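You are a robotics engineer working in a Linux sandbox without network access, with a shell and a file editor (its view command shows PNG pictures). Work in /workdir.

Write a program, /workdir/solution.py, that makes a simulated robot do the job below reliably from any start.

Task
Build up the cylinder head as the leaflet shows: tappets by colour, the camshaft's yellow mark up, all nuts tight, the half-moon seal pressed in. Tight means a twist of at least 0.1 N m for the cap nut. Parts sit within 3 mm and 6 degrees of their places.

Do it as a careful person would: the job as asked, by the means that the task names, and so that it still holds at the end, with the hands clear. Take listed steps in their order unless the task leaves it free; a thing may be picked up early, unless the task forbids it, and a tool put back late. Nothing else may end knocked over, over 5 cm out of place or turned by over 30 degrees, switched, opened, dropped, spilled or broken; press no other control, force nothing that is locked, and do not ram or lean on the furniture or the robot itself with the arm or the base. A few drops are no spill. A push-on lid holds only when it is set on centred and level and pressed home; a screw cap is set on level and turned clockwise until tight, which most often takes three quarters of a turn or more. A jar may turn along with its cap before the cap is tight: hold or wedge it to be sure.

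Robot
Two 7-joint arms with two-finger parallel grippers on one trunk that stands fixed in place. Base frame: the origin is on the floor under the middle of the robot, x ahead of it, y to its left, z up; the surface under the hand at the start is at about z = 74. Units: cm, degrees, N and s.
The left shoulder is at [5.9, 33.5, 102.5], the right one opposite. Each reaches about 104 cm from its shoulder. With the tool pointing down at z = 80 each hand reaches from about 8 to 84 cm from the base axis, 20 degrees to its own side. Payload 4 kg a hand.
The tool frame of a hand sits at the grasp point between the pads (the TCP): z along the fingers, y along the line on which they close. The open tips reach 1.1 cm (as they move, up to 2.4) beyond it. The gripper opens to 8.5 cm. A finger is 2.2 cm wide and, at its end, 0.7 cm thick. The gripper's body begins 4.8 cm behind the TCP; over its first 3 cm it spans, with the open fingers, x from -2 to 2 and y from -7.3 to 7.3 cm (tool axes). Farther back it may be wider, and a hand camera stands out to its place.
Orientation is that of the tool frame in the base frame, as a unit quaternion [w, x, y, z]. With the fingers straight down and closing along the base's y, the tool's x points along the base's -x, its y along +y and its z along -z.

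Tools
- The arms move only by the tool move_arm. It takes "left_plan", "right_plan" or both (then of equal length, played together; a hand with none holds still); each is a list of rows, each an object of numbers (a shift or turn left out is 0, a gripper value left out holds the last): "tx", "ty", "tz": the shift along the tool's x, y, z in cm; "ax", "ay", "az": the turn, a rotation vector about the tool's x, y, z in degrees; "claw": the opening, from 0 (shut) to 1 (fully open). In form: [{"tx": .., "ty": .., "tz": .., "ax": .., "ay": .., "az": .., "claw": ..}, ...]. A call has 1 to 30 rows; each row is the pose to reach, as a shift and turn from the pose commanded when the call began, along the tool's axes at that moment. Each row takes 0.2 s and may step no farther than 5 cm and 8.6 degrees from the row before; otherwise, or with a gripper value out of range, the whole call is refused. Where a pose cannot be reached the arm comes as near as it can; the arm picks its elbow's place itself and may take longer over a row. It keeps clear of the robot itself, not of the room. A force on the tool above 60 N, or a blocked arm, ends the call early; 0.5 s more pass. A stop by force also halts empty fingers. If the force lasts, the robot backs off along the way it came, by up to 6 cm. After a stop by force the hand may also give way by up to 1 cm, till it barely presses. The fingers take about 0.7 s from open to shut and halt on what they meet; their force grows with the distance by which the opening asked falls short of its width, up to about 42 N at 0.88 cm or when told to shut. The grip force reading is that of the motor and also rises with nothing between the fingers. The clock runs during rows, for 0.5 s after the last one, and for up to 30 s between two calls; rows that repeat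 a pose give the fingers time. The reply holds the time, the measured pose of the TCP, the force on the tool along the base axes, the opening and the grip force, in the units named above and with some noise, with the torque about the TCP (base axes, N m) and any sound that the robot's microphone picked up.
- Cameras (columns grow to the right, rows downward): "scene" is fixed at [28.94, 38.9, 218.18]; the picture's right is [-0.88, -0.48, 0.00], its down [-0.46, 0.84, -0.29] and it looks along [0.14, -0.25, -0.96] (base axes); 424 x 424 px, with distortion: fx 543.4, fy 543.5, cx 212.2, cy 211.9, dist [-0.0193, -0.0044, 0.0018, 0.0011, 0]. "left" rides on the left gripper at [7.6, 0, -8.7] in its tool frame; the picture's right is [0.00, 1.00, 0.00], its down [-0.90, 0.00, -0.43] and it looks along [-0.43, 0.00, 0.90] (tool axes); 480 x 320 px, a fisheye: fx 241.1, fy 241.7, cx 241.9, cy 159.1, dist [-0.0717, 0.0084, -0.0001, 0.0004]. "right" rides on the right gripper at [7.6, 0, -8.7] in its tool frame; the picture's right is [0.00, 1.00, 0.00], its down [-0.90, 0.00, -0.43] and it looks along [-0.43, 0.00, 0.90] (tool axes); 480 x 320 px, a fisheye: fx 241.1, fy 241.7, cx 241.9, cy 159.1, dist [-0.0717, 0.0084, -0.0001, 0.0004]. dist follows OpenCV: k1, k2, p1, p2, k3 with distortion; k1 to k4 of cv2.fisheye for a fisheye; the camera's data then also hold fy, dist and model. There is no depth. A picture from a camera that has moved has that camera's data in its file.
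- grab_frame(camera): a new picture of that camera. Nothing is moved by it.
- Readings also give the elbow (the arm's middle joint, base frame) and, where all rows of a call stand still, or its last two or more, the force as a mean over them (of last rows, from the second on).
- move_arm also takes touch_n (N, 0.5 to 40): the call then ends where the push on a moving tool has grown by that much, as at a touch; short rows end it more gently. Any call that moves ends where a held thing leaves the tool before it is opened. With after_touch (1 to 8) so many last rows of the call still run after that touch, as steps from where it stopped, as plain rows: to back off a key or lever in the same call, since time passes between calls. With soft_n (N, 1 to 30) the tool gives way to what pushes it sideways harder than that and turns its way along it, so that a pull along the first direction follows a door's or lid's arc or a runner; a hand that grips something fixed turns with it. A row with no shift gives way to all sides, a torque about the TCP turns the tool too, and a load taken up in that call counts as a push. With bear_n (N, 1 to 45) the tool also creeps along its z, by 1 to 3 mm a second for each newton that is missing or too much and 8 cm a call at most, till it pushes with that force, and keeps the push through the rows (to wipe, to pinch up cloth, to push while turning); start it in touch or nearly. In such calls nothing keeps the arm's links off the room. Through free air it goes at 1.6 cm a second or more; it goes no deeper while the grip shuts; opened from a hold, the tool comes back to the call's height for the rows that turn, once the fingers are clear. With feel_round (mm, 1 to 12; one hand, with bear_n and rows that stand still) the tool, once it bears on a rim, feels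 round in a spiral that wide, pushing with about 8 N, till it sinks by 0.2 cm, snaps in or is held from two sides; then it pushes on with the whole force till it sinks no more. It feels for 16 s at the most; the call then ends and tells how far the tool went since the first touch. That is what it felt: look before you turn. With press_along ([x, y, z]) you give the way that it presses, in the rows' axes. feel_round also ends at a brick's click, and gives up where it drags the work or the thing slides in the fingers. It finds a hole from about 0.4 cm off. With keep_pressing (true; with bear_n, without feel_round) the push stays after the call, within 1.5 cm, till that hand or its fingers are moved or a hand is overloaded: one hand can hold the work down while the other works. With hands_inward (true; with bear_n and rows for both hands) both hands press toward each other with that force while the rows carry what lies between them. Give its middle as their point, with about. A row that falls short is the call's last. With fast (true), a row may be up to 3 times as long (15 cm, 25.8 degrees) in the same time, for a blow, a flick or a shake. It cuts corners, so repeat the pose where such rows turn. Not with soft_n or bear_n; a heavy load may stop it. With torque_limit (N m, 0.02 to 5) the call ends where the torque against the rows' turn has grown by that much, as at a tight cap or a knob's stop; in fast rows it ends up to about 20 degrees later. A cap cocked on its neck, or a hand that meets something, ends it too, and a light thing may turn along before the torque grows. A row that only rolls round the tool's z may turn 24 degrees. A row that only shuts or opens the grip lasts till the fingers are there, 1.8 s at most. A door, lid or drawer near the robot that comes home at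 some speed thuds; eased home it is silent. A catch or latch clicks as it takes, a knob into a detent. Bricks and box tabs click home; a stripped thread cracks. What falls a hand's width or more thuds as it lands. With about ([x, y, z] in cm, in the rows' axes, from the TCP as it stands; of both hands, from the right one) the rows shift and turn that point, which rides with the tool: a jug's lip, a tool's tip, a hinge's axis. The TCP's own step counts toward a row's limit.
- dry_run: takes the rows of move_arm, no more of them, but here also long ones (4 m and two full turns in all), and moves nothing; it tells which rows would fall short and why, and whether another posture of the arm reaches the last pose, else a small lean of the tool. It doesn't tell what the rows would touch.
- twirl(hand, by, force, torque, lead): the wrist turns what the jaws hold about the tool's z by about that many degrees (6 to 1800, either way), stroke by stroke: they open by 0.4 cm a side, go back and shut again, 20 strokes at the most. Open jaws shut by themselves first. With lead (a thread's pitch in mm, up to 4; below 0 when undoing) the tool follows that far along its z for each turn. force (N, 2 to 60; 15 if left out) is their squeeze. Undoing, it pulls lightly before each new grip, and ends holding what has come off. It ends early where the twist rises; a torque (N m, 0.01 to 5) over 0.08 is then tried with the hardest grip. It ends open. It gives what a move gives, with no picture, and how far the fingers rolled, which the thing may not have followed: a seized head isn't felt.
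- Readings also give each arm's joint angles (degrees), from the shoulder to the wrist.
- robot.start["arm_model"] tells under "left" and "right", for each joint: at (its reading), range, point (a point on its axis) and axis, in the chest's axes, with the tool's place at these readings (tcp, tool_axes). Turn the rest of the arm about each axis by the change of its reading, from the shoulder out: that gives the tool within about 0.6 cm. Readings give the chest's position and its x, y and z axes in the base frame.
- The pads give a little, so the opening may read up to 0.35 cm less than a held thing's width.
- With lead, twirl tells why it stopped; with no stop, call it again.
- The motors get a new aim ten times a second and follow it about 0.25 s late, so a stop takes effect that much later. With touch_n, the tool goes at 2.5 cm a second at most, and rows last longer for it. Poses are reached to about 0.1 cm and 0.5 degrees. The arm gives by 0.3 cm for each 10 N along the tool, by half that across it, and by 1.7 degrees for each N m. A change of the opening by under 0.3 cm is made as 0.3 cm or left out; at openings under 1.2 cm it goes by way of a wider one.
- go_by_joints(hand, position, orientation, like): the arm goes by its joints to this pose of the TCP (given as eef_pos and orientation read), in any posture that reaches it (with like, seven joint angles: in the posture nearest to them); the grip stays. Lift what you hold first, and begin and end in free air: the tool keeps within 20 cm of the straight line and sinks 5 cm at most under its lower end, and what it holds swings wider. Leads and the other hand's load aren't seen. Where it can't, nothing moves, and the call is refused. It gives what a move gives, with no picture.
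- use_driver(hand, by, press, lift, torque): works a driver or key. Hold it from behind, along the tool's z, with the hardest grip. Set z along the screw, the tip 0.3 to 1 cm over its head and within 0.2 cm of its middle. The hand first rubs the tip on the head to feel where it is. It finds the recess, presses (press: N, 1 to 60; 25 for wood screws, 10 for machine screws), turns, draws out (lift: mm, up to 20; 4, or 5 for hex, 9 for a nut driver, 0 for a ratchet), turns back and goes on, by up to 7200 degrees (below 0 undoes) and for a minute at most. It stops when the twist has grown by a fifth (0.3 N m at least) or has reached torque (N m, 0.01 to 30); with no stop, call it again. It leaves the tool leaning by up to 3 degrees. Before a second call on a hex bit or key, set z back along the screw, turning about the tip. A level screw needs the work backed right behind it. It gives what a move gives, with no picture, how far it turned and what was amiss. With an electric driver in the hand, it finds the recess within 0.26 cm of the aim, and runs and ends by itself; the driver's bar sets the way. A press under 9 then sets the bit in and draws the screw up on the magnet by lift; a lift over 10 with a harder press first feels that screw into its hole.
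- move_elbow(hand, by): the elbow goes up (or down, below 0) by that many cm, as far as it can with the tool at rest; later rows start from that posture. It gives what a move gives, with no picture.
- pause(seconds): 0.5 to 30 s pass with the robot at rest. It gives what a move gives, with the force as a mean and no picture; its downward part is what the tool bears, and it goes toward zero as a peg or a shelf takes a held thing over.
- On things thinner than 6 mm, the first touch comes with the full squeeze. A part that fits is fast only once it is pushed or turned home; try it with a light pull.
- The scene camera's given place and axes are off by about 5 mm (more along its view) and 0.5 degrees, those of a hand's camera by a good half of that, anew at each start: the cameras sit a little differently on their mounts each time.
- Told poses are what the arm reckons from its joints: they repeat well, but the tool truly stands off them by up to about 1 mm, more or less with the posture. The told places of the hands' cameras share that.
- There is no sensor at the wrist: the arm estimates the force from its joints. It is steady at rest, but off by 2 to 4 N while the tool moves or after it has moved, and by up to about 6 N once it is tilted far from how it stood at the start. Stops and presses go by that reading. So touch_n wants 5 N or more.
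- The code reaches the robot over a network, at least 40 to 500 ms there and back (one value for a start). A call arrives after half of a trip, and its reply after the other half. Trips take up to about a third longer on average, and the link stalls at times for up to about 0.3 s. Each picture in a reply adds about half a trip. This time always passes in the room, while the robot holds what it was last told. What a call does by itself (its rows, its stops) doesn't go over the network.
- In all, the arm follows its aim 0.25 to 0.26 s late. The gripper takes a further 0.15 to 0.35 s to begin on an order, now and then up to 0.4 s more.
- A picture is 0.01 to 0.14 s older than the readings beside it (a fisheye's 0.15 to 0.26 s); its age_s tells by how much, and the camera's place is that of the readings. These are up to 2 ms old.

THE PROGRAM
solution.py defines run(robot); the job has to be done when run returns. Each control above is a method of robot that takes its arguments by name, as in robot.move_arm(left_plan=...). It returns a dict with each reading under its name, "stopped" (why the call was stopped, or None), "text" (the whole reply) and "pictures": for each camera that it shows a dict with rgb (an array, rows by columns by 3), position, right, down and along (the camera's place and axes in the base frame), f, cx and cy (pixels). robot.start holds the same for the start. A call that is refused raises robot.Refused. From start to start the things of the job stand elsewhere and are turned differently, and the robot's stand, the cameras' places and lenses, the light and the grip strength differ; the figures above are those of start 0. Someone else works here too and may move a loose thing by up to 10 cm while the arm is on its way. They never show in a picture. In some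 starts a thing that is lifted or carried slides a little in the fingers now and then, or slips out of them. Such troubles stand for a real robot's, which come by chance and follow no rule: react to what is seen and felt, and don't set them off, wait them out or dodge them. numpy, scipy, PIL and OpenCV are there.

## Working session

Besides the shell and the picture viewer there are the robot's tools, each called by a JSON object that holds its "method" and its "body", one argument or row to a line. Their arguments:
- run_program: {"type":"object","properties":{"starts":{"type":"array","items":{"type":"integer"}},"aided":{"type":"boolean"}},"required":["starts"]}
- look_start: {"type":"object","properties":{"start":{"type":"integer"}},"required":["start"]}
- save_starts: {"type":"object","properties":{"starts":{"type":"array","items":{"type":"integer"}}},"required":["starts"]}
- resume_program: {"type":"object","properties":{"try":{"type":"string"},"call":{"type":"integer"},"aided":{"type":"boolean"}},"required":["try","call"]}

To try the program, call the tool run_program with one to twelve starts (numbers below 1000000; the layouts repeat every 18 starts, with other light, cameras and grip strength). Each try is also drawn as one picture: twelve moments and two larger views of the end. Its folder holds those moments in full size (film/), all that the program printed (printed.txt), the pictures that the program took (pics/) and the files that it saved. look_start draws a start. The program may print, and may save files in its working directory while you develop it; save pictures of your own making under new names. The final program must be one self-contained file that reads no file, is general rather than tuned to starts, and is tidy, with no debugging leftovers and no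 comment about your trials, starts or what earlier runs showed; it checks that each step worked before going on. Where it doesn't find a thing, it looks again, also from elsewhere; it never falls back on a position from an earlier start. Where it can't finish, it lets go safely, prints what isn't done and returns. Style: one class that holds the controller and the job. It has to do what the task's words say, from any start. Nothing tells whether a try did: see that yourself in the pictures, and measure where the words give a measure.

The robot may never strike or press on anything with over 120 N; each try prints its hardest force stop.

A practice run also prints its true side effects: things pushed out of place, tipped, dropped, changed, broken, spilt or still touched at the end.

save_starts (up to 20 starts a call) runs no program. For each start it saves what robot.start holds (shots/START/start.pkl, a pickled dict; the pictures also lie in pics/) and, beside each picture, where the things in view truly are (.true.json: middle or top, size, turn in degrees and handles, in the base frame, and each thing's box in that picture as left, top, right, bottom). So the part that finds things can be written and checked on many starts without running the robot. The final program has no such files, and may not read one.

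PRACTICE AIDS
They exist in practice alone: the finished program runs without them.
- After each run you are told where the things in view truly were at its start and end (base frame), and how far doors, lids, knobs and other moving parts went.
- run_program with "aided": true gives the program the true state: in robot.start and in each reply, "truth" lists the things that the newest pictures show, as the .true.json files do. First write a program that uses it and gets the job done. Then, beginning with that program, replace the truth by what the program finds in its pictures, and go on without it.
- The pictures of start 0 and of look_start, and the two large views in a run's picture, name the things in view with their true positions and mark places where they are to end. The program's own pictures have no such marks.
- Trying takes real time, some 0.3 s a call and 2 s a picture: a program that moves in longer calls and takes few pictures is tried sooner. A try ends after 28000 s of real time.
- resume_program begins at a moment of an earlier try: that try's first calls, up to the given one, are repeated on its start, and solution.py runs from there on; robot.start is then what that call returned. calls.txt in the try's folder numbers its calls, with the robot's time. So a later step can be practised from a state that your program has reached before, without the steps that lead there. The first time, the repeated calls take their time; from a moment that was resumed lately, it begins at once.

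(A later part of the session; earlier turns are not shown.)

```bash
cd /workdir && cat p1_geom.py p2_vision.py
```

```text
"""Builds up a cylinder head: tappets, camshaft, bearing caps, cap nuts and half-moon seal.

Units are cm, degrees and N. The head's frame has u along the camshaft toward its flange, v across
it away from the robot and z up from the floor. A tool's heading is the direction of its x axis,
the side on which its camera sits.
"""
from functools import lru_cache
from itertools import combinations, product
from types import SimpleNamespace as Record

import cv2
import numpy as np
from scipy.ndimage import gaussian_filter, gaussian_filter1d
from scipy.optimize import least_squares
from scipy.spatial.transform import Rotation

UP = np.array([0., 0., 1.])
HANDS = ("left", "right")
SIDE = {"left": 1., "right": -1.}

# The robot.
FULL_OPENING = 8.5
UPPER_ARM, FOREARM, WRIST_TO_TCP = 42.1, 31.4, 30.95
ARM_REACH = (30., 72.3)
CAMERA_IN_TOOL = np.array([7.6, 0., -8.6])
CAMERA_TILT = 25.5
TRAVEL_Z, HOVER = 95., 11.

# The head.
TABLE_Z, FLOOR_Z, BORE_Z, RIM_Z, STUD_Z = 74., 81.8, 80.1, 84.2, 87.85
HEAD_HALF = (16., 6.4)
SADDLES = (-8.8, 0., 8.8)
BORES = [(u + du, colour) for u in SADDLES for du, colour in ((-2.6, "red"), (2.6, "blue"))]
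DOT_V, DOT_RADIUS = -2.8, .5
STUD_V = 2.45
NOTCH_U = -15.6

# The parts. A part's point is the middle of its top face; the camshaft's lies on its axis, where it is gripped.
TAPPETS = ("red", "blue")
SIZE = {"red": (2.7, 2.7, 2.6), "blue": (3., 3., 2.6), "cap": (7.4, 1.8, 2.), "nut": (1.8, 1.8, 1.4), "seal": (3.8, 1.6, 1.9)}
HOLDER_LIFT = {"red": .8, "blue": .8, "seal": 1.}
DISC_RADIUS = {"red": .95, "blue": 1.1}
HOLE_RADIUS = {"cap": .45, "nut": .4}
NUT_PITCH, NUT_TORQUES = 1.25, (.15, .18)
WIGGLE = np.array([.1, .2, .1, -.1, -.25, -.1, .1, .25, .1, -.1, 0, 0])
SHAFT_RADIUS, CAM_RADIUS, FLANGE_RADIUS, REST_Z = 1.1, 1.4, 2.4, 77.4
SHAFT_TIP, SHAFT_COLLARS, SHAFT_MARK, SHAFT_SEAT_U = -18.15, (3.05, 5.6), 13.4, 4.35
SHAFT_BARE = np.r_[-17.6, -17, -14.6:-11.5:.75, -9.3, -8.3, -5.8:-2.7:.75, -.6, 0, .6, 4.4, 8.5:11.6:.75]


def leaflet_steps():
    """The seats of each step, with the height of the part's point when it enters, when it rests and when it is home."""
    def seat(kind, name, u, v, entry, rest, home):
        return Record(kind=kind, name=name, u=u, v=v, entry=entry, rest=rest, z=home, done=False, trouble=None)

    return [[seat(colour, f"{colour} tappet in bore {k}", u, 0., 84.4, 82.7, 82.7) for k, (u, colour) in enumerate(BORES, 1)],
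            [seat("camshaft", "camshaft", SHAFT_SEAT_U, 0., 86., RIM_Z, RIM_Z)],
            [seat("cap", f"bearing cap {k}", u, 0., 89.85, 86.2, 86.2) for k, u in enumerate(SADDLES, 1)],
            [seat("nut", f"nut {k}", u, v, 89.25, 88.4, 87.6) for k, (u, v) in enumerate(product(SADDLES, (-STUD_V, STUD_V)), 1)],
            [seat("seal", "half-moon seal", NOTCH_U, 0., 85.3, 84.85, 84.15)]]


# ---------------------------------------------------------------- geometry

def changed(record, **fields):
    return Record(**{**vars(record), **fields})


def new_part(kind, point, yaw, roll=0., pitch=0.):
    """Roll is the turn about the part's length: a small part stands at 0, lies on its side at 90 and on its top at 180.

    A part is `examined` once it has been seen from all sides; `failed` holds the tool's axes in grips that went wrong.
    """
    return Record(kind=kind, point=point, yaw=yaw, roll=roll, pitch=pitch, examined=False, failed=[])


def part_axes(part):
    return turn(part.yaw * UP) @ turn([0, -part.pitch, 0]) @ turn([part.roll, 0, 0])


def is_fallen(part):
    return part.kind != "camshaft" and abs(part.roll) > 45


def stands_upright(part):
    return part.kind == "camshaft" or part.roll == part.pitch == 0


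def extent(part):
    """A small part's length, width and height as it lies."""
    return np.abs(part_axes(changed(part, yaw=0.))) @ SIZE[part.kind]


def middle_of(part):
    return part.point - SIZE[part.kind][2] / 2 * part_axes(part)[:, 2]


def resting(kind, place, yaw, roll=0.):
    """A small part that rests on a level surface at this place."""
    part = new_part(kind, np.zeros(3), yaw, roll)
    return changed(part, point=place + extent(part)[2] / 2 * UP - middle_of(part))


def wrap(angle, period=360.):
    return (angle + period / 2) % period - period / 2


def unit(angle):
    return np.array([np.cos(np.radians(angle)), np.sin(np.radians(angle)), 0.])


def bearing(vector):
    return float(np.degrees(np.arctan2(vector[1], vector[0])))


def turn(vector):
    return Rotation.from_rotvec(vector, degrees=True).as_matrix()


def turn_of(matrix):
    return Rotation.from_matrix(matrix).as_rotvec(degrees=True)


def angle_between(axes, other):
    return float(np.linalg.norm(turn_of(axes.T @ other)))


def at_height(point, z):
    return np.array([point[0], point[1], z], float)


def flat_distance(a, b):
    return float(np.hypot(a[0] - b[0], a[1] - b[1]))


def tool_axes(heading, tilt=0., lean=0.):
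    """A tool that points down. Tilt swings the fingers toward the heading, lean across it."""
    return turn(UP * heading) @ np.diag([1., -1., -1.]) @ turn([0, tilt, 0]) @ turn([lean, 0, 0])


def heading_and_swing(axes):
    """Splits a tool's axes into its heading and the turn that swings it off the vertical."""
    normal = np.cross(-UP, axes[:, 2])
    size = np.linalg.norm(normal)
    swing = normal / max(size, 1e-9) * np.degrees(np.arctan2(size, -axes[2, 2]))
    return bearing(turn(-swing) @ axes[:, 0]), swing


def line(start, end, step, turn_step=8., spin=None):
    """Poses along a straight line; `spin` is the change of heading, where it isn't the shortest."""
    (heading, swing), (last_heading, last_swing) = heading_and_swing(start[1]), heading_and_swing(end[1])
    spin = wrap(last_heading - heading) if spin is None else spin
    angle = (abs(spin) + np.linalg.norm(last_swing - swing))
    count = int(np.ceil(max(np.linalg.norm(end[0] - start[0]) / step, angle / turn_step, 1e-6)))
    return [(start[0] + (end[0] - start[0]) * k, turn(swing + (last_swing - swing) * k) @ tool_axes(heading + spin * k))
            for k in np.arange(1, count + 1) / count]


def tip_reach(opening):
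    """How far the finger tips stand beyond the TCP."""
    return float(np.sqrt(5.71 ** 2 - (opening / 2 - .55) ** 2) - 3.26)


def on_head(head, u, v, z):
    return head.origin + u * unit(head.yaw + 90) + v * unit(head.yaw) + z * UP


def head_coordinates(head, point):
    offset = np.asarray(point) - head.origin
    return offset @ unit(head.yaw + 90), offset @ unit(head.yaw)


# ---------------------------------------------------------------- cameras

def make_view(picture, mount=np.zeros(6), balance=np.ones(3)):
    """A fisheye picture with its colours balanced and its told pose corrected by `mount`."""
    left, _, right = np.linalg.svd(np.array([picture[k] for k in ("right", "down", "along")], float).T)
    told = Record(place=np.array(picture["position"], float), axes=left @ right)
    view = Record(told=told, rgb=picture["rgb"].astype(np.float32) * balance.astype(np.float32),
                  focal=np.array([picture["f"], picture["fy"]]), middle=np.array([picture["cx"], picture["cy"]]),
                  dist=np.array(picture["dist"], float))
    return remounted(view, mount)


def remounted(view, mount):
    told = view.told
    return changed(view, place=told.place + told.axes @ mount[:3], axes=told.axes @ turn(mount[3:]))


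def distortion(view, angle):
    return 1 + angle ** 2 * np.polyval(view.dist[::-1], angle ** 2)


def project(view, points):
    local = (np.asarray(points, float) - view.place) @ view.axes
    off_axis = np.hypot(local[..., 0], local[..., 1]) + 1e-12
    angle = np.arctan2(off_axis, local[..., 2])
    return local[..., :2] * (angle * distortion(view, angle) / off_axis)[..., None] * view.focal + view.middle


def rays(view, pixels):
    plane = (np.asarray(pixels, float) - view.middle) / view.focal
    bent = np.hypot(plane[..., 0], plane[..., 1]) + 1e-12
    angle = bent
    for _ in range(10):
        angle = bent / distortion(view, angle)
    return np.concatenate([plane * (np.sin(angle) / bent)[..., None], np.cos(angle)[..., None]], -1) @ view.axes.T


def slide_to_height(view, point, z):
    """The point at height z that the camera sees in line with this one."""
    ray = np.asarray(point) - view.place
    return view.place + ray * ((z - view.place[2]) / ray[..., 2])[..., None]


def sample(view, points):
    pixels = project(view, points).astype(np.float32)
    return cv2.remap(view.rgb, pixels[..., 0], pixels[..., 1], cv2.INTER_CUBIC)


def in_picture(view, points, margin=4, past_fingers=False):
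    """Whether points fall on the usable part of the picture, clear of the gripper's body or its open fingers too."""
    pixels = project(view, points)
    x, y = np.abs(pixels[..., 0] - view.middle[0]), pixels[..., 1]
    hidden = (y > 290) | ((y > 232) & (x > 62) & (x < 205))
    if past_fingers:
        hidden |= (y > 178) & (x > 68) & (x < y - 66)
    return (y > margin) & (np.hypot(x, y - view.middle[1]) < 236 - margin) & ~hidden


def crossing(sights):
    """The point nearest to the lines of sight, each given as (camera place, point seen)."""
    normal, total = np.zeros((3, 3)), np.zeros(3)
    for place, point in sights:
        ray = (point - place) / np.linalg.norm(point - place)
        across = np.eye(3) - np.outer(ray, ray)
        normal += across
        total += across @ place
    return np.linalg.lstsq(normal, total, rcond=None)[0]


def plan_view(view, centre, half, scale):
    """The picture as seen from straight above, true to scale on the level plane through `centre`."""
    steps = np.arange(-half, half, 1 / scale)
    x, y = np.meshgrid(steps, steps)
    points = np.stack([x, y, 0 * x], -1) + centre
    return Record(rgb=sample(view, points), points=points, valid=in_picture(view, points), scale=scale)


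# ---------------------------------------------------------------- colours and shapes

# Hue range, least saturation and greatest saturation of each colour.
COLOURS = {"red": (-20, 8, .28, 1), "blue": (205, 245, .28, 1), "orange": (8, 24, .58, 1),
           "wood": (22, 38, .25, .65), "brass": (39, 66, .22, 1)}


def colour_mask(rgb, colour):
    low, high, weakest, strongest = COLOURS[colour]
    hue, saturation, value = cv2.split(cv2.cvtColor(np.clip(rgb, 1, None), cv2.COLOR_RGB2HSV))
    return ((hue - low) % 360 < high - low) & (saturation >= weakest) & (saturation <= strongest) & (value > 40)


def strength(rgb, colour):
    """A linear measure that is high on the colour and about zero on grey."""
    weights = {"red": (1, -.5, -.5), "orange": (1, -.3, -.7), "blue": (-.6, -.4, 1), "brass": (.5, .5, -1),
               "yellow": (.5, .5, -1), "dark": (-1 / 3,) * 3, "light": (1 / 3,) * 3}[colour]
    return rgb @ np.array(weights, np.float32)


def blobs(plan, mask, least, most):
    """The patches of a mask with an area in this range: middle, length, width and direction of each."""
    count, labels, stats, _ = cv2.connectedComponentsWithStats((mask & plan.valid).astype(np.uint8))
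    found = []
    for label in range(1, count):
        area = stats[label, cv2.CC_STAT_AREA] / plan.scale ** 2
        if least <= area <= most:
            points = plan.points[labels == label]
            spread, directions = np.linalg.eigh(np.cov(points[:, :2].T))
            width, length = np.sqrt(12 * np.abs(spread))
            found.append(Record(point=points.mean(0), area=area, length=length, width=width,
                                yaw=bearing(directions[:, 1]), points=points))
    return found


def steepest_falls(profiles):
    """Where each row falls fastest, as a fractional index, and by how much per sample."""
    fall = -gaussian_filter1d(profiles, 1., axis=1, order=1, mode="nearest")
    peak = fall[:, 1:-1].argmax(1) + 1
    before, at, after = (fall[np.arange(len(fall)), peak + k] for k in (-1, 0, 1))
    return peak + np.clip((after - before) / (2 * np.maximum(2 * at - before - after, 1e-6)), -1, 1), at


def fit_circle(view, centre, radius, colour):
    """Fits a level disc of this colour near `centre`; `support` is the share of its rim that agrees."""
    centre = np.array(centre, float)
    spokes = np.array([unit(a) for a in np.arange(0, 360, 7.5)])
    model = np.c_[spokes[:, :2], np.ones(len(spokes))]
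    pixel = np.linalg.norm(centre - view.place) / view.focal[0]
    for reach in (.75, .55, .4, .4):
        radii = radius * np.linspace(1 - reach, 1 + reach, 21)
        profiles = strength(sample(view, centre + spokes[:, None] * radii[:, None]), colour)
        index, fall = steepest_falls(profiles)
        edge = np.interp(index, np.arange(len(radii)), radii)
        strong = fall > max(.3 * np.percentile(fall, 75), .3)
        weights = strong + 1e-6
        for tolerance in (2, 1, .6, .4, .4):
            fit = np.linalg.lstsq(model * weights[:, None], edge * weights, rcond=None)[0]
            error = edge - model @ fit
            weights = strong / (1 + (error / (tolerance * pixel)) ** 2) + 1e-6
        centre[:2] += np.clip(fit[:2], -radius, radius)
    return Record(point=centre, radius=fit[2], support=float(np.mean(strong & (np.abs(error) < .6 * pixel))),
                  contrast=float(np.median(profiles[:, :4].mean(1) - profiles[:, -4:].mean(1))))


# ---------------------------------------------------------------- the head

def find_head(views):
    """The head's rough pose from the row of red and blue dots on its floor, or None."""
    dots = []
    for view in views:
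        plan = plan_view(view, np.array([55., 0., FLOOR_Z]), 42, 8)
        for colour in ("red", "blue"):
            dots += [(colour, b.point) for b in blobs(plan, colour_mask(plan.rgb, colour), .2, 1.6)]
    if len(dots) < 4:
        return None
    points = np.array([point for _, point in dots])
    alike = np.array([[colour == wanted for colour, _ in dots] for _, wanted in BORES])
    best, best_score = None, 0
    for a, b in product(range(len(dots)), repeat=2):
        span, yaw = flat_distance(points[a], points[b]), wrap(bearing(points[b] - points[a]) - 90)
        if span < 8 or abs(yaw) > 60:
            continue
        for i, j in combinations(range(len(BORES)), 2):
            if alike[i, a] and alike[j, b] and abs(BORES[j][0] - BORES[i][0] - span) < .7:
                middle = at_height((points[a] + points[b]) / 2, 0)
                head = Record(origin=middle - (BORES[i][0] + BORES[j][0]) / 2 * unit(yaw + 90) - DOT_V * unit(yaw), yaw=yaw)
                gaps = np.linalg.norm(dot_places(head)[:, None] - points, axis=2)
                match = np.where(alike, np.clip(1.3 - gaps, 0, .8), 0)
                score = match.max(1).sum() + .1 * match.sum()
                if score > best_score and (match.max(1) > .4).sum() >= 5:
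                    best, best_score = head, score
    return best


def dot_places(head):
    return np.array([on_head(head, u, DOT_V, FLOOR_Z) for u, _ in BORES])


def see_dots(view, head):
    """The floor dots that a view shows whole, as (number, pixel)."""
    seen = []
    for number, place in enumerate(dot_places(head)):
        if not in_picture(view, place, 12):
            continue
        colour = BORES[number][1]
        plan = plan_view(view, place, 2.5, 16)
        blur = .02 + .55 * np.linalg.norm(place - view.place) / view.focal[0]
        for blob in blobs(plan, colour_mask(plan.rgb, colour), .3, 1.6):
            dot = fit_circle(view, blob.point, DOT_RADIUS, colour)
            if dot.support > .85 and -blur < dot.radius - DOT_RADIUS < .05 and flat_distance(dot.point, place) < 2:
                seen.append((number, project(view, dot.point)))
    return seen


def fit_mount(sightings, head):
    """The camera's error of mounting and the head's pose that best explain the dots in several views."""
    def errors(x):
        places = dot_places(Record(origin=at_height(x[6:8], 0), yaw=x[8]))
        misses = [project(remounted(view, x[:6]), places[[n for n, _ in dots]]) - [pixel for _, pixel in dots]
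                  for view, dots in sightings if dots]
        return np.r_[np.concatenate(misses).ravel(), x[:3] * 1., x[3:6] * 1.]

    fit = least_squares(errors, np.r_[np.zeros(6), head.origin[:2], head.yaw], loss="soft_l1", f_scale=.4)
    return fit.x[:6], Record(origin=at_height(fit.x[6:8], 0), yaw=fit.x[8]), float(np.sqrt(np.mean(fit.fun[:-6] ** 2)))


def colour_balance(picture):
    """Gains that make the grey bench and metal, which fill most of a picture, come out neutral."""
    rgb = picture["rgb"][20:230, 100:380].reshape(-1, 3).astype(float) + 1
    light = rgb.mean(1)
    dim = rgb[(light > 25) & (light <= max(np.percentile(light, 60), 40))]
    return 1 / np.median(dim / dim.mean(1, keepdims=True), axis=0)
```

```bash
cd /workdir && cat p2b_parts.py p2c_shaft.py p2d_bench.py
```

```text
# ---------------------------------------------------------------- loose parts

def disc(plan, diameter):
    return cv2.getStructuringElement(cv2.MORPH_ELLIPSE, (int(diameter * plan.scale) | 1,) * 2)


def closed(plan, image, diameter):
    return cv2.morphologyEx(image.astype(np.float32), cv2.MORPH_CLOSE, disc(plan, diameter))


def spot_caps(view, plan):
    """Caps show as two black holes in a bright bar."""
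    light = strength(plan.rgb, "light")
    holes = [b.point for b in blobs(plan, light < .55 * closed(plan, light, 1.5) - 12, .12, 1.3) if b.length < 1.7]
    found = []
    for a, b in combinations(holes, 2):
        if abs(flat_distance(a, b) - 2 * STUD_V) < .45:
            yaw = bearing(b - a)
            along = np.linspace(a, b, 9)[2:-2]
            left, bar, right = (np.median(strength(sample(view, along[None] + side * unit(yaw + 90)), "light"))
                                for side in (-1.45, 0, 1.45))
            if bar > 1.25 * max(left, right) or bar > 1.6 * min(left, right) and bar > 1.05 * max(left, right):
                found.append(Record(point=(a + b) / 2, yaw=yaw))
    return found


def spot(view, plan, kind):
    """What looks like a part of this kind in a plan view, each with its point and yaw."""
    if kind == "cap":
        return spot_caps(view, plan)
    if kind == "nut":
        mask = closed(plan, colour_mask(plan.rgb, "brass"), 1.1) > .5
        return [b for b in blobs(plan, mask, 1.2, 5.5) if b.width > 1.1 and b.length < 3.6]
    if kind == "seal":
        return [b for b in blobs(plan, colour_mask(plan.rgb, "orange"), 2.5, 12) if b.length < 5.5]
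    return [b for b in blobs(plan, colour_mask(plan.rgb, kind), 2, 6) if b.length < 1.5 * b.width]


def measure_tappet(view, part):
    top = fit_circle(view, part.point, DISC_RADIUS[part.kind], part.kind)
    size = top.radius / DISC_RADIUS[part.kind]
    if top.support > .7 and abs(size - 1) < .15 and top.contrast > 8:
        return Record(point=top.point, yaw=part.yaw, size=size)


def measure_hole(view, point, kind):
    """Fits the black hole of a cap or nut that lies within a centimetre of this point."""
    plan = plan_view(view, point, 1.9, 20)
    light = strength(plan.rgb, "light")
    depth = gaussian_filter(closed(plan, light, 1.3) - light, 4)
    pits = (depth == cv2.dilate(depth, disc(plan, .6))) & (np.linalg.norm(plan.points - point, axis=2) < 1.1)
    holes = [fit_circle(view, pit, HOLE_RADIUS[kind], "dark") for pit in plan.points[pits][np.argsort(-depth[pits])[:3]]]
    holes = [hole for hole in holes if hole.support > .7 and abs(hole.radius - HOLE_RADIUS[kind]) < .1 and hole.contrast > 8]
    return max(holes, key=lambda hole: hole.support + hole.contrast / 200, default=None)


def measure_cap(view, part):
    holes = [measure_hole(view, part.point + side * STUD_V * unit(part.yaw), "cap") for side in (-1, 1)]
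    if all(holes):
        a, b = (hole.point for hole in holes)
        size = flat_distance(a, b) / (2 * STUD_V)
        if abs(size - 1) < .1:
            return Record(point=(a + b) / 2, yaw=bearing(b - a), size=size)


def measure_nut(view, part):
    """The yaw is that of a corner of the hexagon."""
    hole = measure_hole(view, part.point, "nut")
    if hole:
        angles = np.arange(0, 360, 5)
        ring = np.array([[hole.point + radius * unit(a) for a in angles] for radius in (.74, .8, .86, .92)])
        wave = strength(sample(view, ring), "light").sum(0) @ np.exp(6j * np.radians(angles))
        return Record(point=hole.point, yaw=np.degrees(np.angle(wave)) / 6, size=hole.radius / HOLE_RADIUS["nut"])


def edge_offsets(view, points, way, colour, reach=.5):
    """How far from each point, along `way`, a colour ends, and how sharply."""
    steps = np.linspace(-reach, reach, 21)
    index, fall = steepest_falls(strength(sample(view, np.asarray(points)[:, None] + steps[:, None] * way), colour))
    return np.interp(index, np.arange(len(steps)), steps), fall


def measure_held_nut(view, part):
    """Between the fingers a nut's hole shows badly, so this goes by its top's far corner and its flange's near edge."""
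    toward = unit(part.yaw + 60 * round(wrap(bearing(view.place - part.point) - part.yaw) / 60))
    sideways = np.outer((-.15, 0, .15), np.cross(UP, toward))
    far, far_fall = edge_offsets(view, part.point - .71 * toward + sideways, -toward, "brass")
    near, near_fall = edge_offsets(view, part.point + .87 * toward - 1.35 * UP + sideways, toward, "brass")
    if min(np.median(far_fall), np.median(near_fall)) > 1:
        far, near = np.median(far), np.median(near)
        return Record(point=part.point + (near - far) / 2 * toward, yaw=part.yaw, size=1 + (near + far) / 2.4)


def measure_seal(view, part):
    """Goes by the long edge of the seal's top that is farther from the camera, as its belly shows on the near side."""
    length, width, _ = SIZE["seal"]
    point, yaw = part.point, part.yaw
    for reach in (1., .6, .3):
        along, across = unit(yaw), unit(yaw + 90)
        away = -across if (view.place - point) @ across > 0 else across
        stations = np.linspace(-1.3, 1.3, 9)
        offsets, fall = edge_offsets(view, point + width / 2 * away + np.outer(stations, along), away, "orange", reach)
        slope, shift = np.polyfit(stations, offsets, 1, w=fall.clip(.01))
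        point, yaw = point + shift * away, yaw + np.degrees(np.arctan(slope)) * (away @ across)
        ends = [edge_offsets(view, [point + .65 * away + side * length / 2 * unit(yaw)], side * unit(yaw), "orange", reach)[0][0]
                for side in (-1, 1)]
        point = point + (ends[1] - ends[0]) / 2 * unit(yaw)
    size = 1 + sum(ends) / length
    if np.median(fall) > 1.5 and np.std(offsets) < .06 and abs(size - 1) < .12:
        return Record(point=point, yaw=yaw, size=size)


def measure(view, part):
    """The exact place and yaw of a part that stands near its point, and how large it looks there; or None."""
    return {"cap": measure_cap, "nut": measure_nut, "seal": measure_seal}.get(part.kind, measure_tappet)(view, part)


def match_sights(sights, lowest, highest):
    """Points between two heights at which several views see a thing; sights are (view, thing seen)."""
    if len(sights) < 2:
        return []
    heights = np.arange(lowest, highest + .1, .25)
    tracks = np.array([slide_to_height(view, np.tile(seen.point, (len(heights), 1)), heights) for view, seen in sights])
    unused, found = np.ones(len(sights), bool), []
    while unused.sum() >= 2:
        gaps = np.linalg.norm(tracks[:, None] - tracks[None], axis=3)
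        agreement = np.clip(1 - gaps / .7, 0, None) * (unused[:, None] & unused)[..., None]
        first, level = np.unravel_index(agreement.sum(1).argmax(), agreement.shape[1:])
        group = [sights[k] for k in np.flatnonzero(agreement[first, :, level])]
        unused &= gaps[first, :, level] > 1.1
        if len(group) < 2:
            break
        if max(flat_distance(a.place, b.place) for (a, _), (b, _) in combinations(group, 2)) > 6:
            point = crossing([(view.place, seen.point) for view, seen in group])
            _, steepest = min(group, key=lambda sight: flat_distance(sight[0].place, point))
            if lowest < point[2] < highest:
                found.append(Record(point=point, yaw=steepest.yaw, votes=len(group)))
    return found


# ---------------------------------------------------------------- the camshaft

def shaft_axes(shaft):
    """Along the shaft toward its flange, level across it, and upward."""
    across = unit(shaft.yaw + 90)
    along = turn(-shaft.pitch * across) @ unit(shaft.yaw)
    return along, across, np.cross(along, across)


def shaft_outline(view, shaft, shifts):
    """How plainly both edges of the bare shaft show, for each station along it and each shift sideways."""
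    along, across, _ = shaft_axes(shaft)
    stations = shaft.point + SHAFT_BARE[:, None] * along
    normal = np.cross(along, shaft.point - view.place)
    normal /= np.linalg.norm(normal)
    offsets = np.arange(shifts[0] - 1.9, shifts[-1] + 1.9, .05)
    strip = np.log(np.clip(sample(view, stations[:, None] + offsets[:, None] * normal), 0, None) + 20)
    edges = np.linalg.norm(gaussian_filter1d(strip, 1.5, axis=1, order=1), axis=2)
    edges = edges / (edges + .06) * in_picture(view, stations)[:, None]
    left, right, far_left, far_right = (np.array([np.interp(shifts * (normal @ across) + d, offsets, row) for row in edges])
                                        for d in (-SHAFT_RADIUS, SHAFT_RADIUS, -1.6, 1.6))
    return np.sqrt(left * right) - .25 * (far_left + far_right)


def fit_shaft(views, shaft, reach):
    """The shaft moved sideways onto its outline in views from above, with a score for how plain that is."""
    shifts = np.arange(-reach, reach + .01, .025)
    share = (SHAFT_BARE - SHAFT_TIP) / (SHAFT_MARK - SHAFT_TIP)
    at_tip, at_flange = np.indices((len(shifts),) * 2)
    picks = np.rint(at_tip[..., None] * (1 - share) + at_flange[..., None] * share).astype(int)
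    outline = np.mean([shaft_outline(view, shaft, shifts) for view in views], axis=0)
    lines = gaussian_filter(outline[np.arange(len(share)), picks].mean(2), 1.5)
    best = np.unravel_index(lines.argmax(), lines.shape)
    slope, shift = np.polyfit([SHAFT_TIP, SHAFT_MARK], shifts[list(best)], 1)
    return changed(shaft, point=shaft.point + shift * unit(shaft.yaw + 90), yaw=shaft.yaw + np.degrees(slope), score=lines[best])


def fit_mark(views, shaft):
    """The roll of the yellow mark about the shaft's axis and its shift along it, or None if it isn't seen."""
    along, across, upward = shaft_axes(shaft)
    bar = [(u, w, FLANGE_RADIUS) for u in np.linspace(-.5, .5, 7) for w in np.linspace(-.35, .35, 5)]
    bar += [(-.55, w, r) for r in np.linspace(1.3, 2.2, 3) for w in np.linspace(-.35, .35, 5)]
    bar = np.array(bar) @ [along, across, upward]
    roll, shift = 0., 0.
    for rolls, shifts in ((np.arange(-108, 109, 6), np.arange(-1.5, 1.6, .25)), (np.arange(-9, 9.1, .5), np.arange(-.4, .41, .025))):
        rolled = np.array([bar @ turn((roll + r) * along).T for r in rolls])
        points = shaft.point + rolled[:, None] + (SHAFT_MARK + shift + shifts)[:, None, None] * along
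        points = points.reshape(-1, len(bar), 3)
        yellow = 0
        for view in views:
            rgb = sample(view, points)
            yellow = yellow + (np.clip(strength(rgb, "yellow") / np.maximum(rgb[..., 0], 60) - .2, 0, 1) * in_picture(view, points)).mean(1)
        yellow = gaussian_filter(yellow.reshape(len(rolls), len(shifts)), 1.)
        i, j = np.unravel_index(yellow.argmax(), yellow.shape)
        roll, shift = roll + rolls[i], shift + shifts[j]
    return Record(roll=roll, shift=shift, score=yellow[i, j] / len(views)) if yellow[i, j] > .08 else None


# ---------------------------------------------------------------- the bench

def box(point, yaw, length, width, lean=0.):
    """An obstacle, given by the middle of its top face. With lean, its top stands off across its length."""
    return Record(point=np.array(point, float), yaw=yaw, half=np.array([length, width]) / 2, lean=lean)


def clearance(points, boxes):
    """The least distance to the boxes for each set of points; below zero where one lies inside."""
    least = np.full(points.shape[:-2], np.inf)
    for b in boxes:
        offset = points - b.point
        across = offset @ unit(b.yaw + 90) - b.lean * (points[..., 2] - TABLE_Z)
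        excess = np.stack([np.abs(offset @ unit(b.yaw)) - b.half[0], np.abs(across) - b.half[1], offset[..., 2]], -1)
        distance = np.linalg.norm(np.maximum(excess, 0), axis=-1) + np.minimum(excess.max(-1), 0)
        least = np.minimum(least, distance.min(-1))
    return least


def map_bench(views):
    """Which cells of the bench top show bare mat, wood and white paper."""
    plans = [plan_view(view, np.array([60., 0., TABLE_Z]), 75, 2) for view in views]
    points = plans[0].points
    seen = np.array([in_picture(view, points, 8, True) & (np.linalg.norm(points - view.place, axis=2) < 58) for view in views])
    light = np.array([strength(plan.rgb, "light") for plan in plans])
    level = np.percentile(light[seen], 30)
    grey = np.array([np.ptp(plan.rgb, axis=2) for plan in plans]) < .2 * light + 5
    wood = np.array([colour_mask(sample(view, points + 1.5 * UP), "wood") for view in views])

    def share(mask):
        return (mask & seen).sum(0) / np.maximum(seen.sum(0), 1)

    mat = share(grey & (light < 1.55 * level))
    return Record(points=points, scale=2, valid=seen.any(0), mat=mat > .3,
                  wood=share(wood) > .5, paper=(share(light > 1.8 * level) > .5) & (mat < .3))


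def wooden_holders(bench):
    """The tray, the camshaft's rest and the seal's stand."""
    found = []
    for blob in blobs(bench, closed(bench, bench.wood, 3.5) > .5, 4, 400):
        (x, y), (length, width), yaw = cv2.minAreaRect(blob.points[:, :2].astype(np.float32))
        found.append(box((x, y, 78.5 if max(length, width) > 2 * min(length, width) + 4 else 76.2), yaw, length - .4, width - .4))
    return found


def leaflet(bench, head):
    """The leaflet's stand, from the longest straight edge at which paper begins behind the head."""
    u, v = np.meshgrid(np.arange(-45, 45, .5), np.arange(10, 36, .25), indexing="ij")
    points = on_head(head, u[..., None], v[..., None], TABLE_Z)
    cells = ((points - bench.points[0, 0]) * bench.scale).astype(np.float32)
    paper = cv2.morphologyEx(closed(bench, bench.paper, 2), cv2.MORPH_OPEN, disc(bench, 2.5))
    paper = cv2.remap(paper, cells[..., 0], cells[..., 1], cv2.INTER_LINEAR) > .5
    edge = points[np.arange(len(u)), paper.argmax(1)][paper.any(1)]
    best = edge[:0]
    for a, b in zip(edge, edge[25:]):
        near = edge[np.abs((edge - a) @ unit(bearing(b - a) + 90)) < .7]
        best = near if len(near) > len(best) else best
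    if len(best) < 30:
        return []
    yaw = bearing(best[0] - best[-1])
    return [box(at_height((best[0] + best[-1]) / 2 + 9.5 * unit(yaw + 90), 101), yaw, flat_distance(best[0], best[-1]) + 2, 20, .45)]


def part_boxes(part):
    if part.kind != "camshaft":
        length, width, height = extent(part)
        return [box(middle_of(part) + height / 2 * UP, part.yaw, length, width)]
    drums = [((SHAFT_TIP + SHAFT_MARK) / 2, SHAFT_MARK - SHAFT_TIP, SHAFT_RADIUS), (SHAFT_MARK, 1., FLANGE_RADIUS)]
    drums += [(u - SHAFT_SEAT_U, 1.2, 1.5) for u, _ in BORES]
    return [box(part.point + u * part_axes(part)[:, 0] + top * radius * UP, part.yaw, length, width * radius)
            for u, length, radius in drums for top, width in ((.65, 2), (1, 1.5))]


def head_boxes(head):
    """The head's floor, walls, bolted feet, saddles and studs."""
    length, width = HEAD_HALF
    blocks = [(0, 0, FLOOR_Z, 2 * length, 2 * width)]
    for side in (-1, 1):
        blocks += [(0, side * (width - .4), RIM_Z, 2 * length, .8), (side * (length - .4), 0, RIM_Z, .8, 2 * width),
                   (side * 11, 0, 75.3, 4, 17.4), (side * 11, 0, 76.1, 1.4, 16.6)]
        blocks += [(u, side * STUD_V, STUD_Z, .75, .75) for u in SADDLES]
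    blocks += [(u, 0, RIM_Z, 1.8, 7.4) for u in SADDLES]
    return [box(on_head(head, u, v, z), head.yaw + 90, along, across) for u, v, z, along, across in blocks]


# ---------------------------------------------------------------- grips

# For each kind: headings from the part's yaw, width, and how far the tips go below the part's point.
# The first grip of a kind, with the tool upright, is the one with which it is fitted.
GRIPS = {"red": [(range(0, 360, 15), 2.7, .7)], "blue": [(range(0, 360, 15), 3., .7)], "camshaft": [((0, 180), 2.2, .9)],
         "cap": [((90, 270), 7.4, 1.5), ((0, 180), 1.8, 1.3)], "nut": [(range(0, 360, 60), 1.5, .95)],
         "seal": [((90, 270), 3.8, .65), ((0, 180), 1.6, .95)]}
JAW_MARGIN, AMPLE_ROOM = 1., 1.2


def new_grip(axes, point, width, cost, **fields):
    """A way to hold a part, with the tool's axes and TCP in the part's frame.

    The jaws come down with `gap` between them and must shut to between `least` and `width`.
    `release` is the roll in which the part is set down from this grip.
    """
    usual = dict(gap=min(width + JAW_MARGIN, FULL_OPENING), least=width - .4, release=0., fitting=False, square=True)
    return Record(axes=axes, point=point, width=width, cost=cost, **{**usual, **fields})


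def grips(part):
    return list(righting_grips(part.kind, part.roll) if is_fallen(part) else upright_grips(part.kind))


def upright_grips(kind):
    slants = [(0, 0.)] if kind == "camshaft" else product((0, 10, -10, 20, -20, 30, -30), (0., .5, -.5))
    for (tilt, shift), (number, (headings, width, depth)) in product(slants, enumerate(GRIPS[kind])):
        fitting = number == 0 and tilt == 0 and shift == 0
        depth += .25 if kind in TAPPETS and not fitting else 0
        spare = .15 if kind in ("nut", "cap") else .4
        beyond = min(depth / 2, (depth / 2 + spare - 1.1 * np.sin(np.radians(abs(tilt)))) / np.cos(np.radians(tilt)))
        for heading in headings:
            axes = tool_axes(heading, tilt)
            point = axes @ [shift, 0, beyond - tip_reach(width)] - depth / 2 * UP
            yield new_grip(axes, point, width, abs(tilt) / 100 + abs(shift) / 2, fitting=fitting)


def righting_grips(kind, roll):
    """Grips across a fallen part's length, from which it can be set down nearer to upright."""
    length, _, height = extent(new_part(kind, None, 0., roll))
    depth = .6 if kind == "seal" else SIZE[kind][2] / 2
    above_ground = depth if abs(roll) > 135 else height / 2
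    for heading, tilt in product((90, 270), (15, -15, 25, -25, 40, -40)):
        beyond = min(.7, (above_ground - .12 - .6 * np.sin(np.radians(abs(tilt)))) / np.cos(np.radians(tilt)))
        axes = turn([-roll, 0, 0]) @ tool_axes(heading, tilt)
        release = next(r for r in (0, 15, -15, 90, -90, 180) if (turn([r, 0, 0]) @ axes)[2, 2] < -np.cos(np.radians(51)))
        if abs(release) < abs(roll) - 30:
            yield new_grip(axes, axes @ [.5 * np.sign(tilt), 0, beyond - tip_reach(length)] - depth * UP, length + .2,
                           abs(release) / 60 + abs(tilt) / 400, least=length - .7, release=release, square=False)


def cramped_grips(part, leans=range(-40, 41, 10)):
    """Grips at all angles and with the jaws barely open, to get a part out of a tight spot as it lies."""
    frame, edges, height = part_axes(changed(part, yaw=0.)), wire_frame(part.kind).edges[:, 0], extent(part)[2]
    headings = range(0, 360, 90 if part.kind in ("cap", "seal") else 15)
    depths = (.3,) if abs(wrap(part.roll, 180)) > 45 and part.kind != "cap" else (.3, .6 - height / 2)
    for heading, tilt, lean in product(headings, range(-40, 41, 10), leans):
        axes = frame.T @ tool_axes(heading, tilt, lean)
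        x, y, z = (edges @ axes).T
        for shift, beyond in product((0, .4, -.4, .75, -.75) + ((2, -2) if np.ptp(x) > 5 else ()), depths):
            width = np.ceil(20 * np.abs(y[(np.abs(x - shift) < 1.6) & (z < beyond + .3)]).max(initial=.75)) / 10
            if height / 2 + beyond - width / 2 * np.sin(np.radians(abs(lean))) > .5 and width < 8:
                yield new_grip(axes, axes @ [shift, 0, beyond - tip_reach(width)] - SIZE[part.kind][2] / 2 * UP, width + .2,
                               abs(lean) / 80 + abs(tilt) / 400 + min(abs(shift), 1) ** 2 / 3 + (beyond < .3) / 10, gap=width + .5,
                               least=min(SIZE[part.kind]) - .5, release=90 * round(part.roll / 90), square=False)


def dragging_grips(part):
    """Ways to set the shut fingers on top of a part."""
    frame = part_axes(changed(part, yaw=0.))
    for heading, x, y in product(range(0, 360, 10), (0, .5, -.5, 1, -1), (0, .35, -.35, .7, -.7)):
        axes = frame.T @ tool_axes(heading)
        point = axes @ [x, y, -tip_reach(0) - extent(part)[2] / 2] - SIZE[part.kind][2] / 2 * UP
        yield new_grip(axes, point, 0., x ** 2 / 3 + y ** 2 / 1.5, gap=0.)


def grip_pose(part, grip, back=0.):
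    """The tool's pose for a grip, drawn back along the fingers."""
    frame = part_axes(part)
    axes = frame @ grip.axes
    return part.point + frame @ grip.point - back * axes[:, 2], axes


@lru_cache(None)
def gripper_points(opening):
    """Points on the fingers, their links, the gripper's body and its camera, in the tool's frame and from the tips up."""
    tip, half = tip_reach(opening), opening / 2
    # Each piece by its first and last cross-section: least and greatest x, least and greatest y, and z.
    pieces = [((-1.1, 1.1, half, half + .7, tip), (-1.1, 1.1, half, half + .7, tip - .6)),
              ((-1, 1, half + .1, half + 1.15, tip - 1), (-1, 1, half + .1, half + 1.2, tip - 3.6)),
              ((-2, 2, half, half + 1.4, tip - 3.9), (-1.5, 1.5, half, half + 2.7, tip - 4.4)),
              ((-2, 2, half, half + 3.1, tip - 5.1), (-2, 2, half, 6.5 + .08 * opening, -6.1 - .2 * opening)),
              ((-2, 2, 0, 6.6, -7.3), (-3.8, 3.8, 0, 3.8, -10)),
              ((-6, -2, 0, 2.5, -8), (-6, -2, 0, 2.5, -12)),
              ((6.4, 9.3, 0, 1.5, -8.3), (6.4, 9.3, 0, 1.5, -12)),
              ((-6, 9.3, 0, 5, -13), (-5.5, 5.5, 0, 5.5, -25))]
    points = []
    for first, last in pieces:
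        spacing = 1.1 if first[4] > -13 else 2.
        for level, (x0, x1, y0, y1, z) in enumerate(np.linspace(first, last, 2 + int((first[4] - last[4]) / spacing))):
            xs, ys = (np.linspace(low, high, 2 + int((high - low - .01) / spacing)) for low, high in ((x0, x1), (y0, y1)))
            points += [(x, side * y, z) for x, y, side in product(xs, ys, (-1, 1)) if level == 0 or x in (x0, x1) or y == y1]
    return np.array(points)


def carried(points, poses):
    """Points of the tool's frame at each of the poses."""
    return np.array([point + points @ axes.T for point, axes in poses])
```

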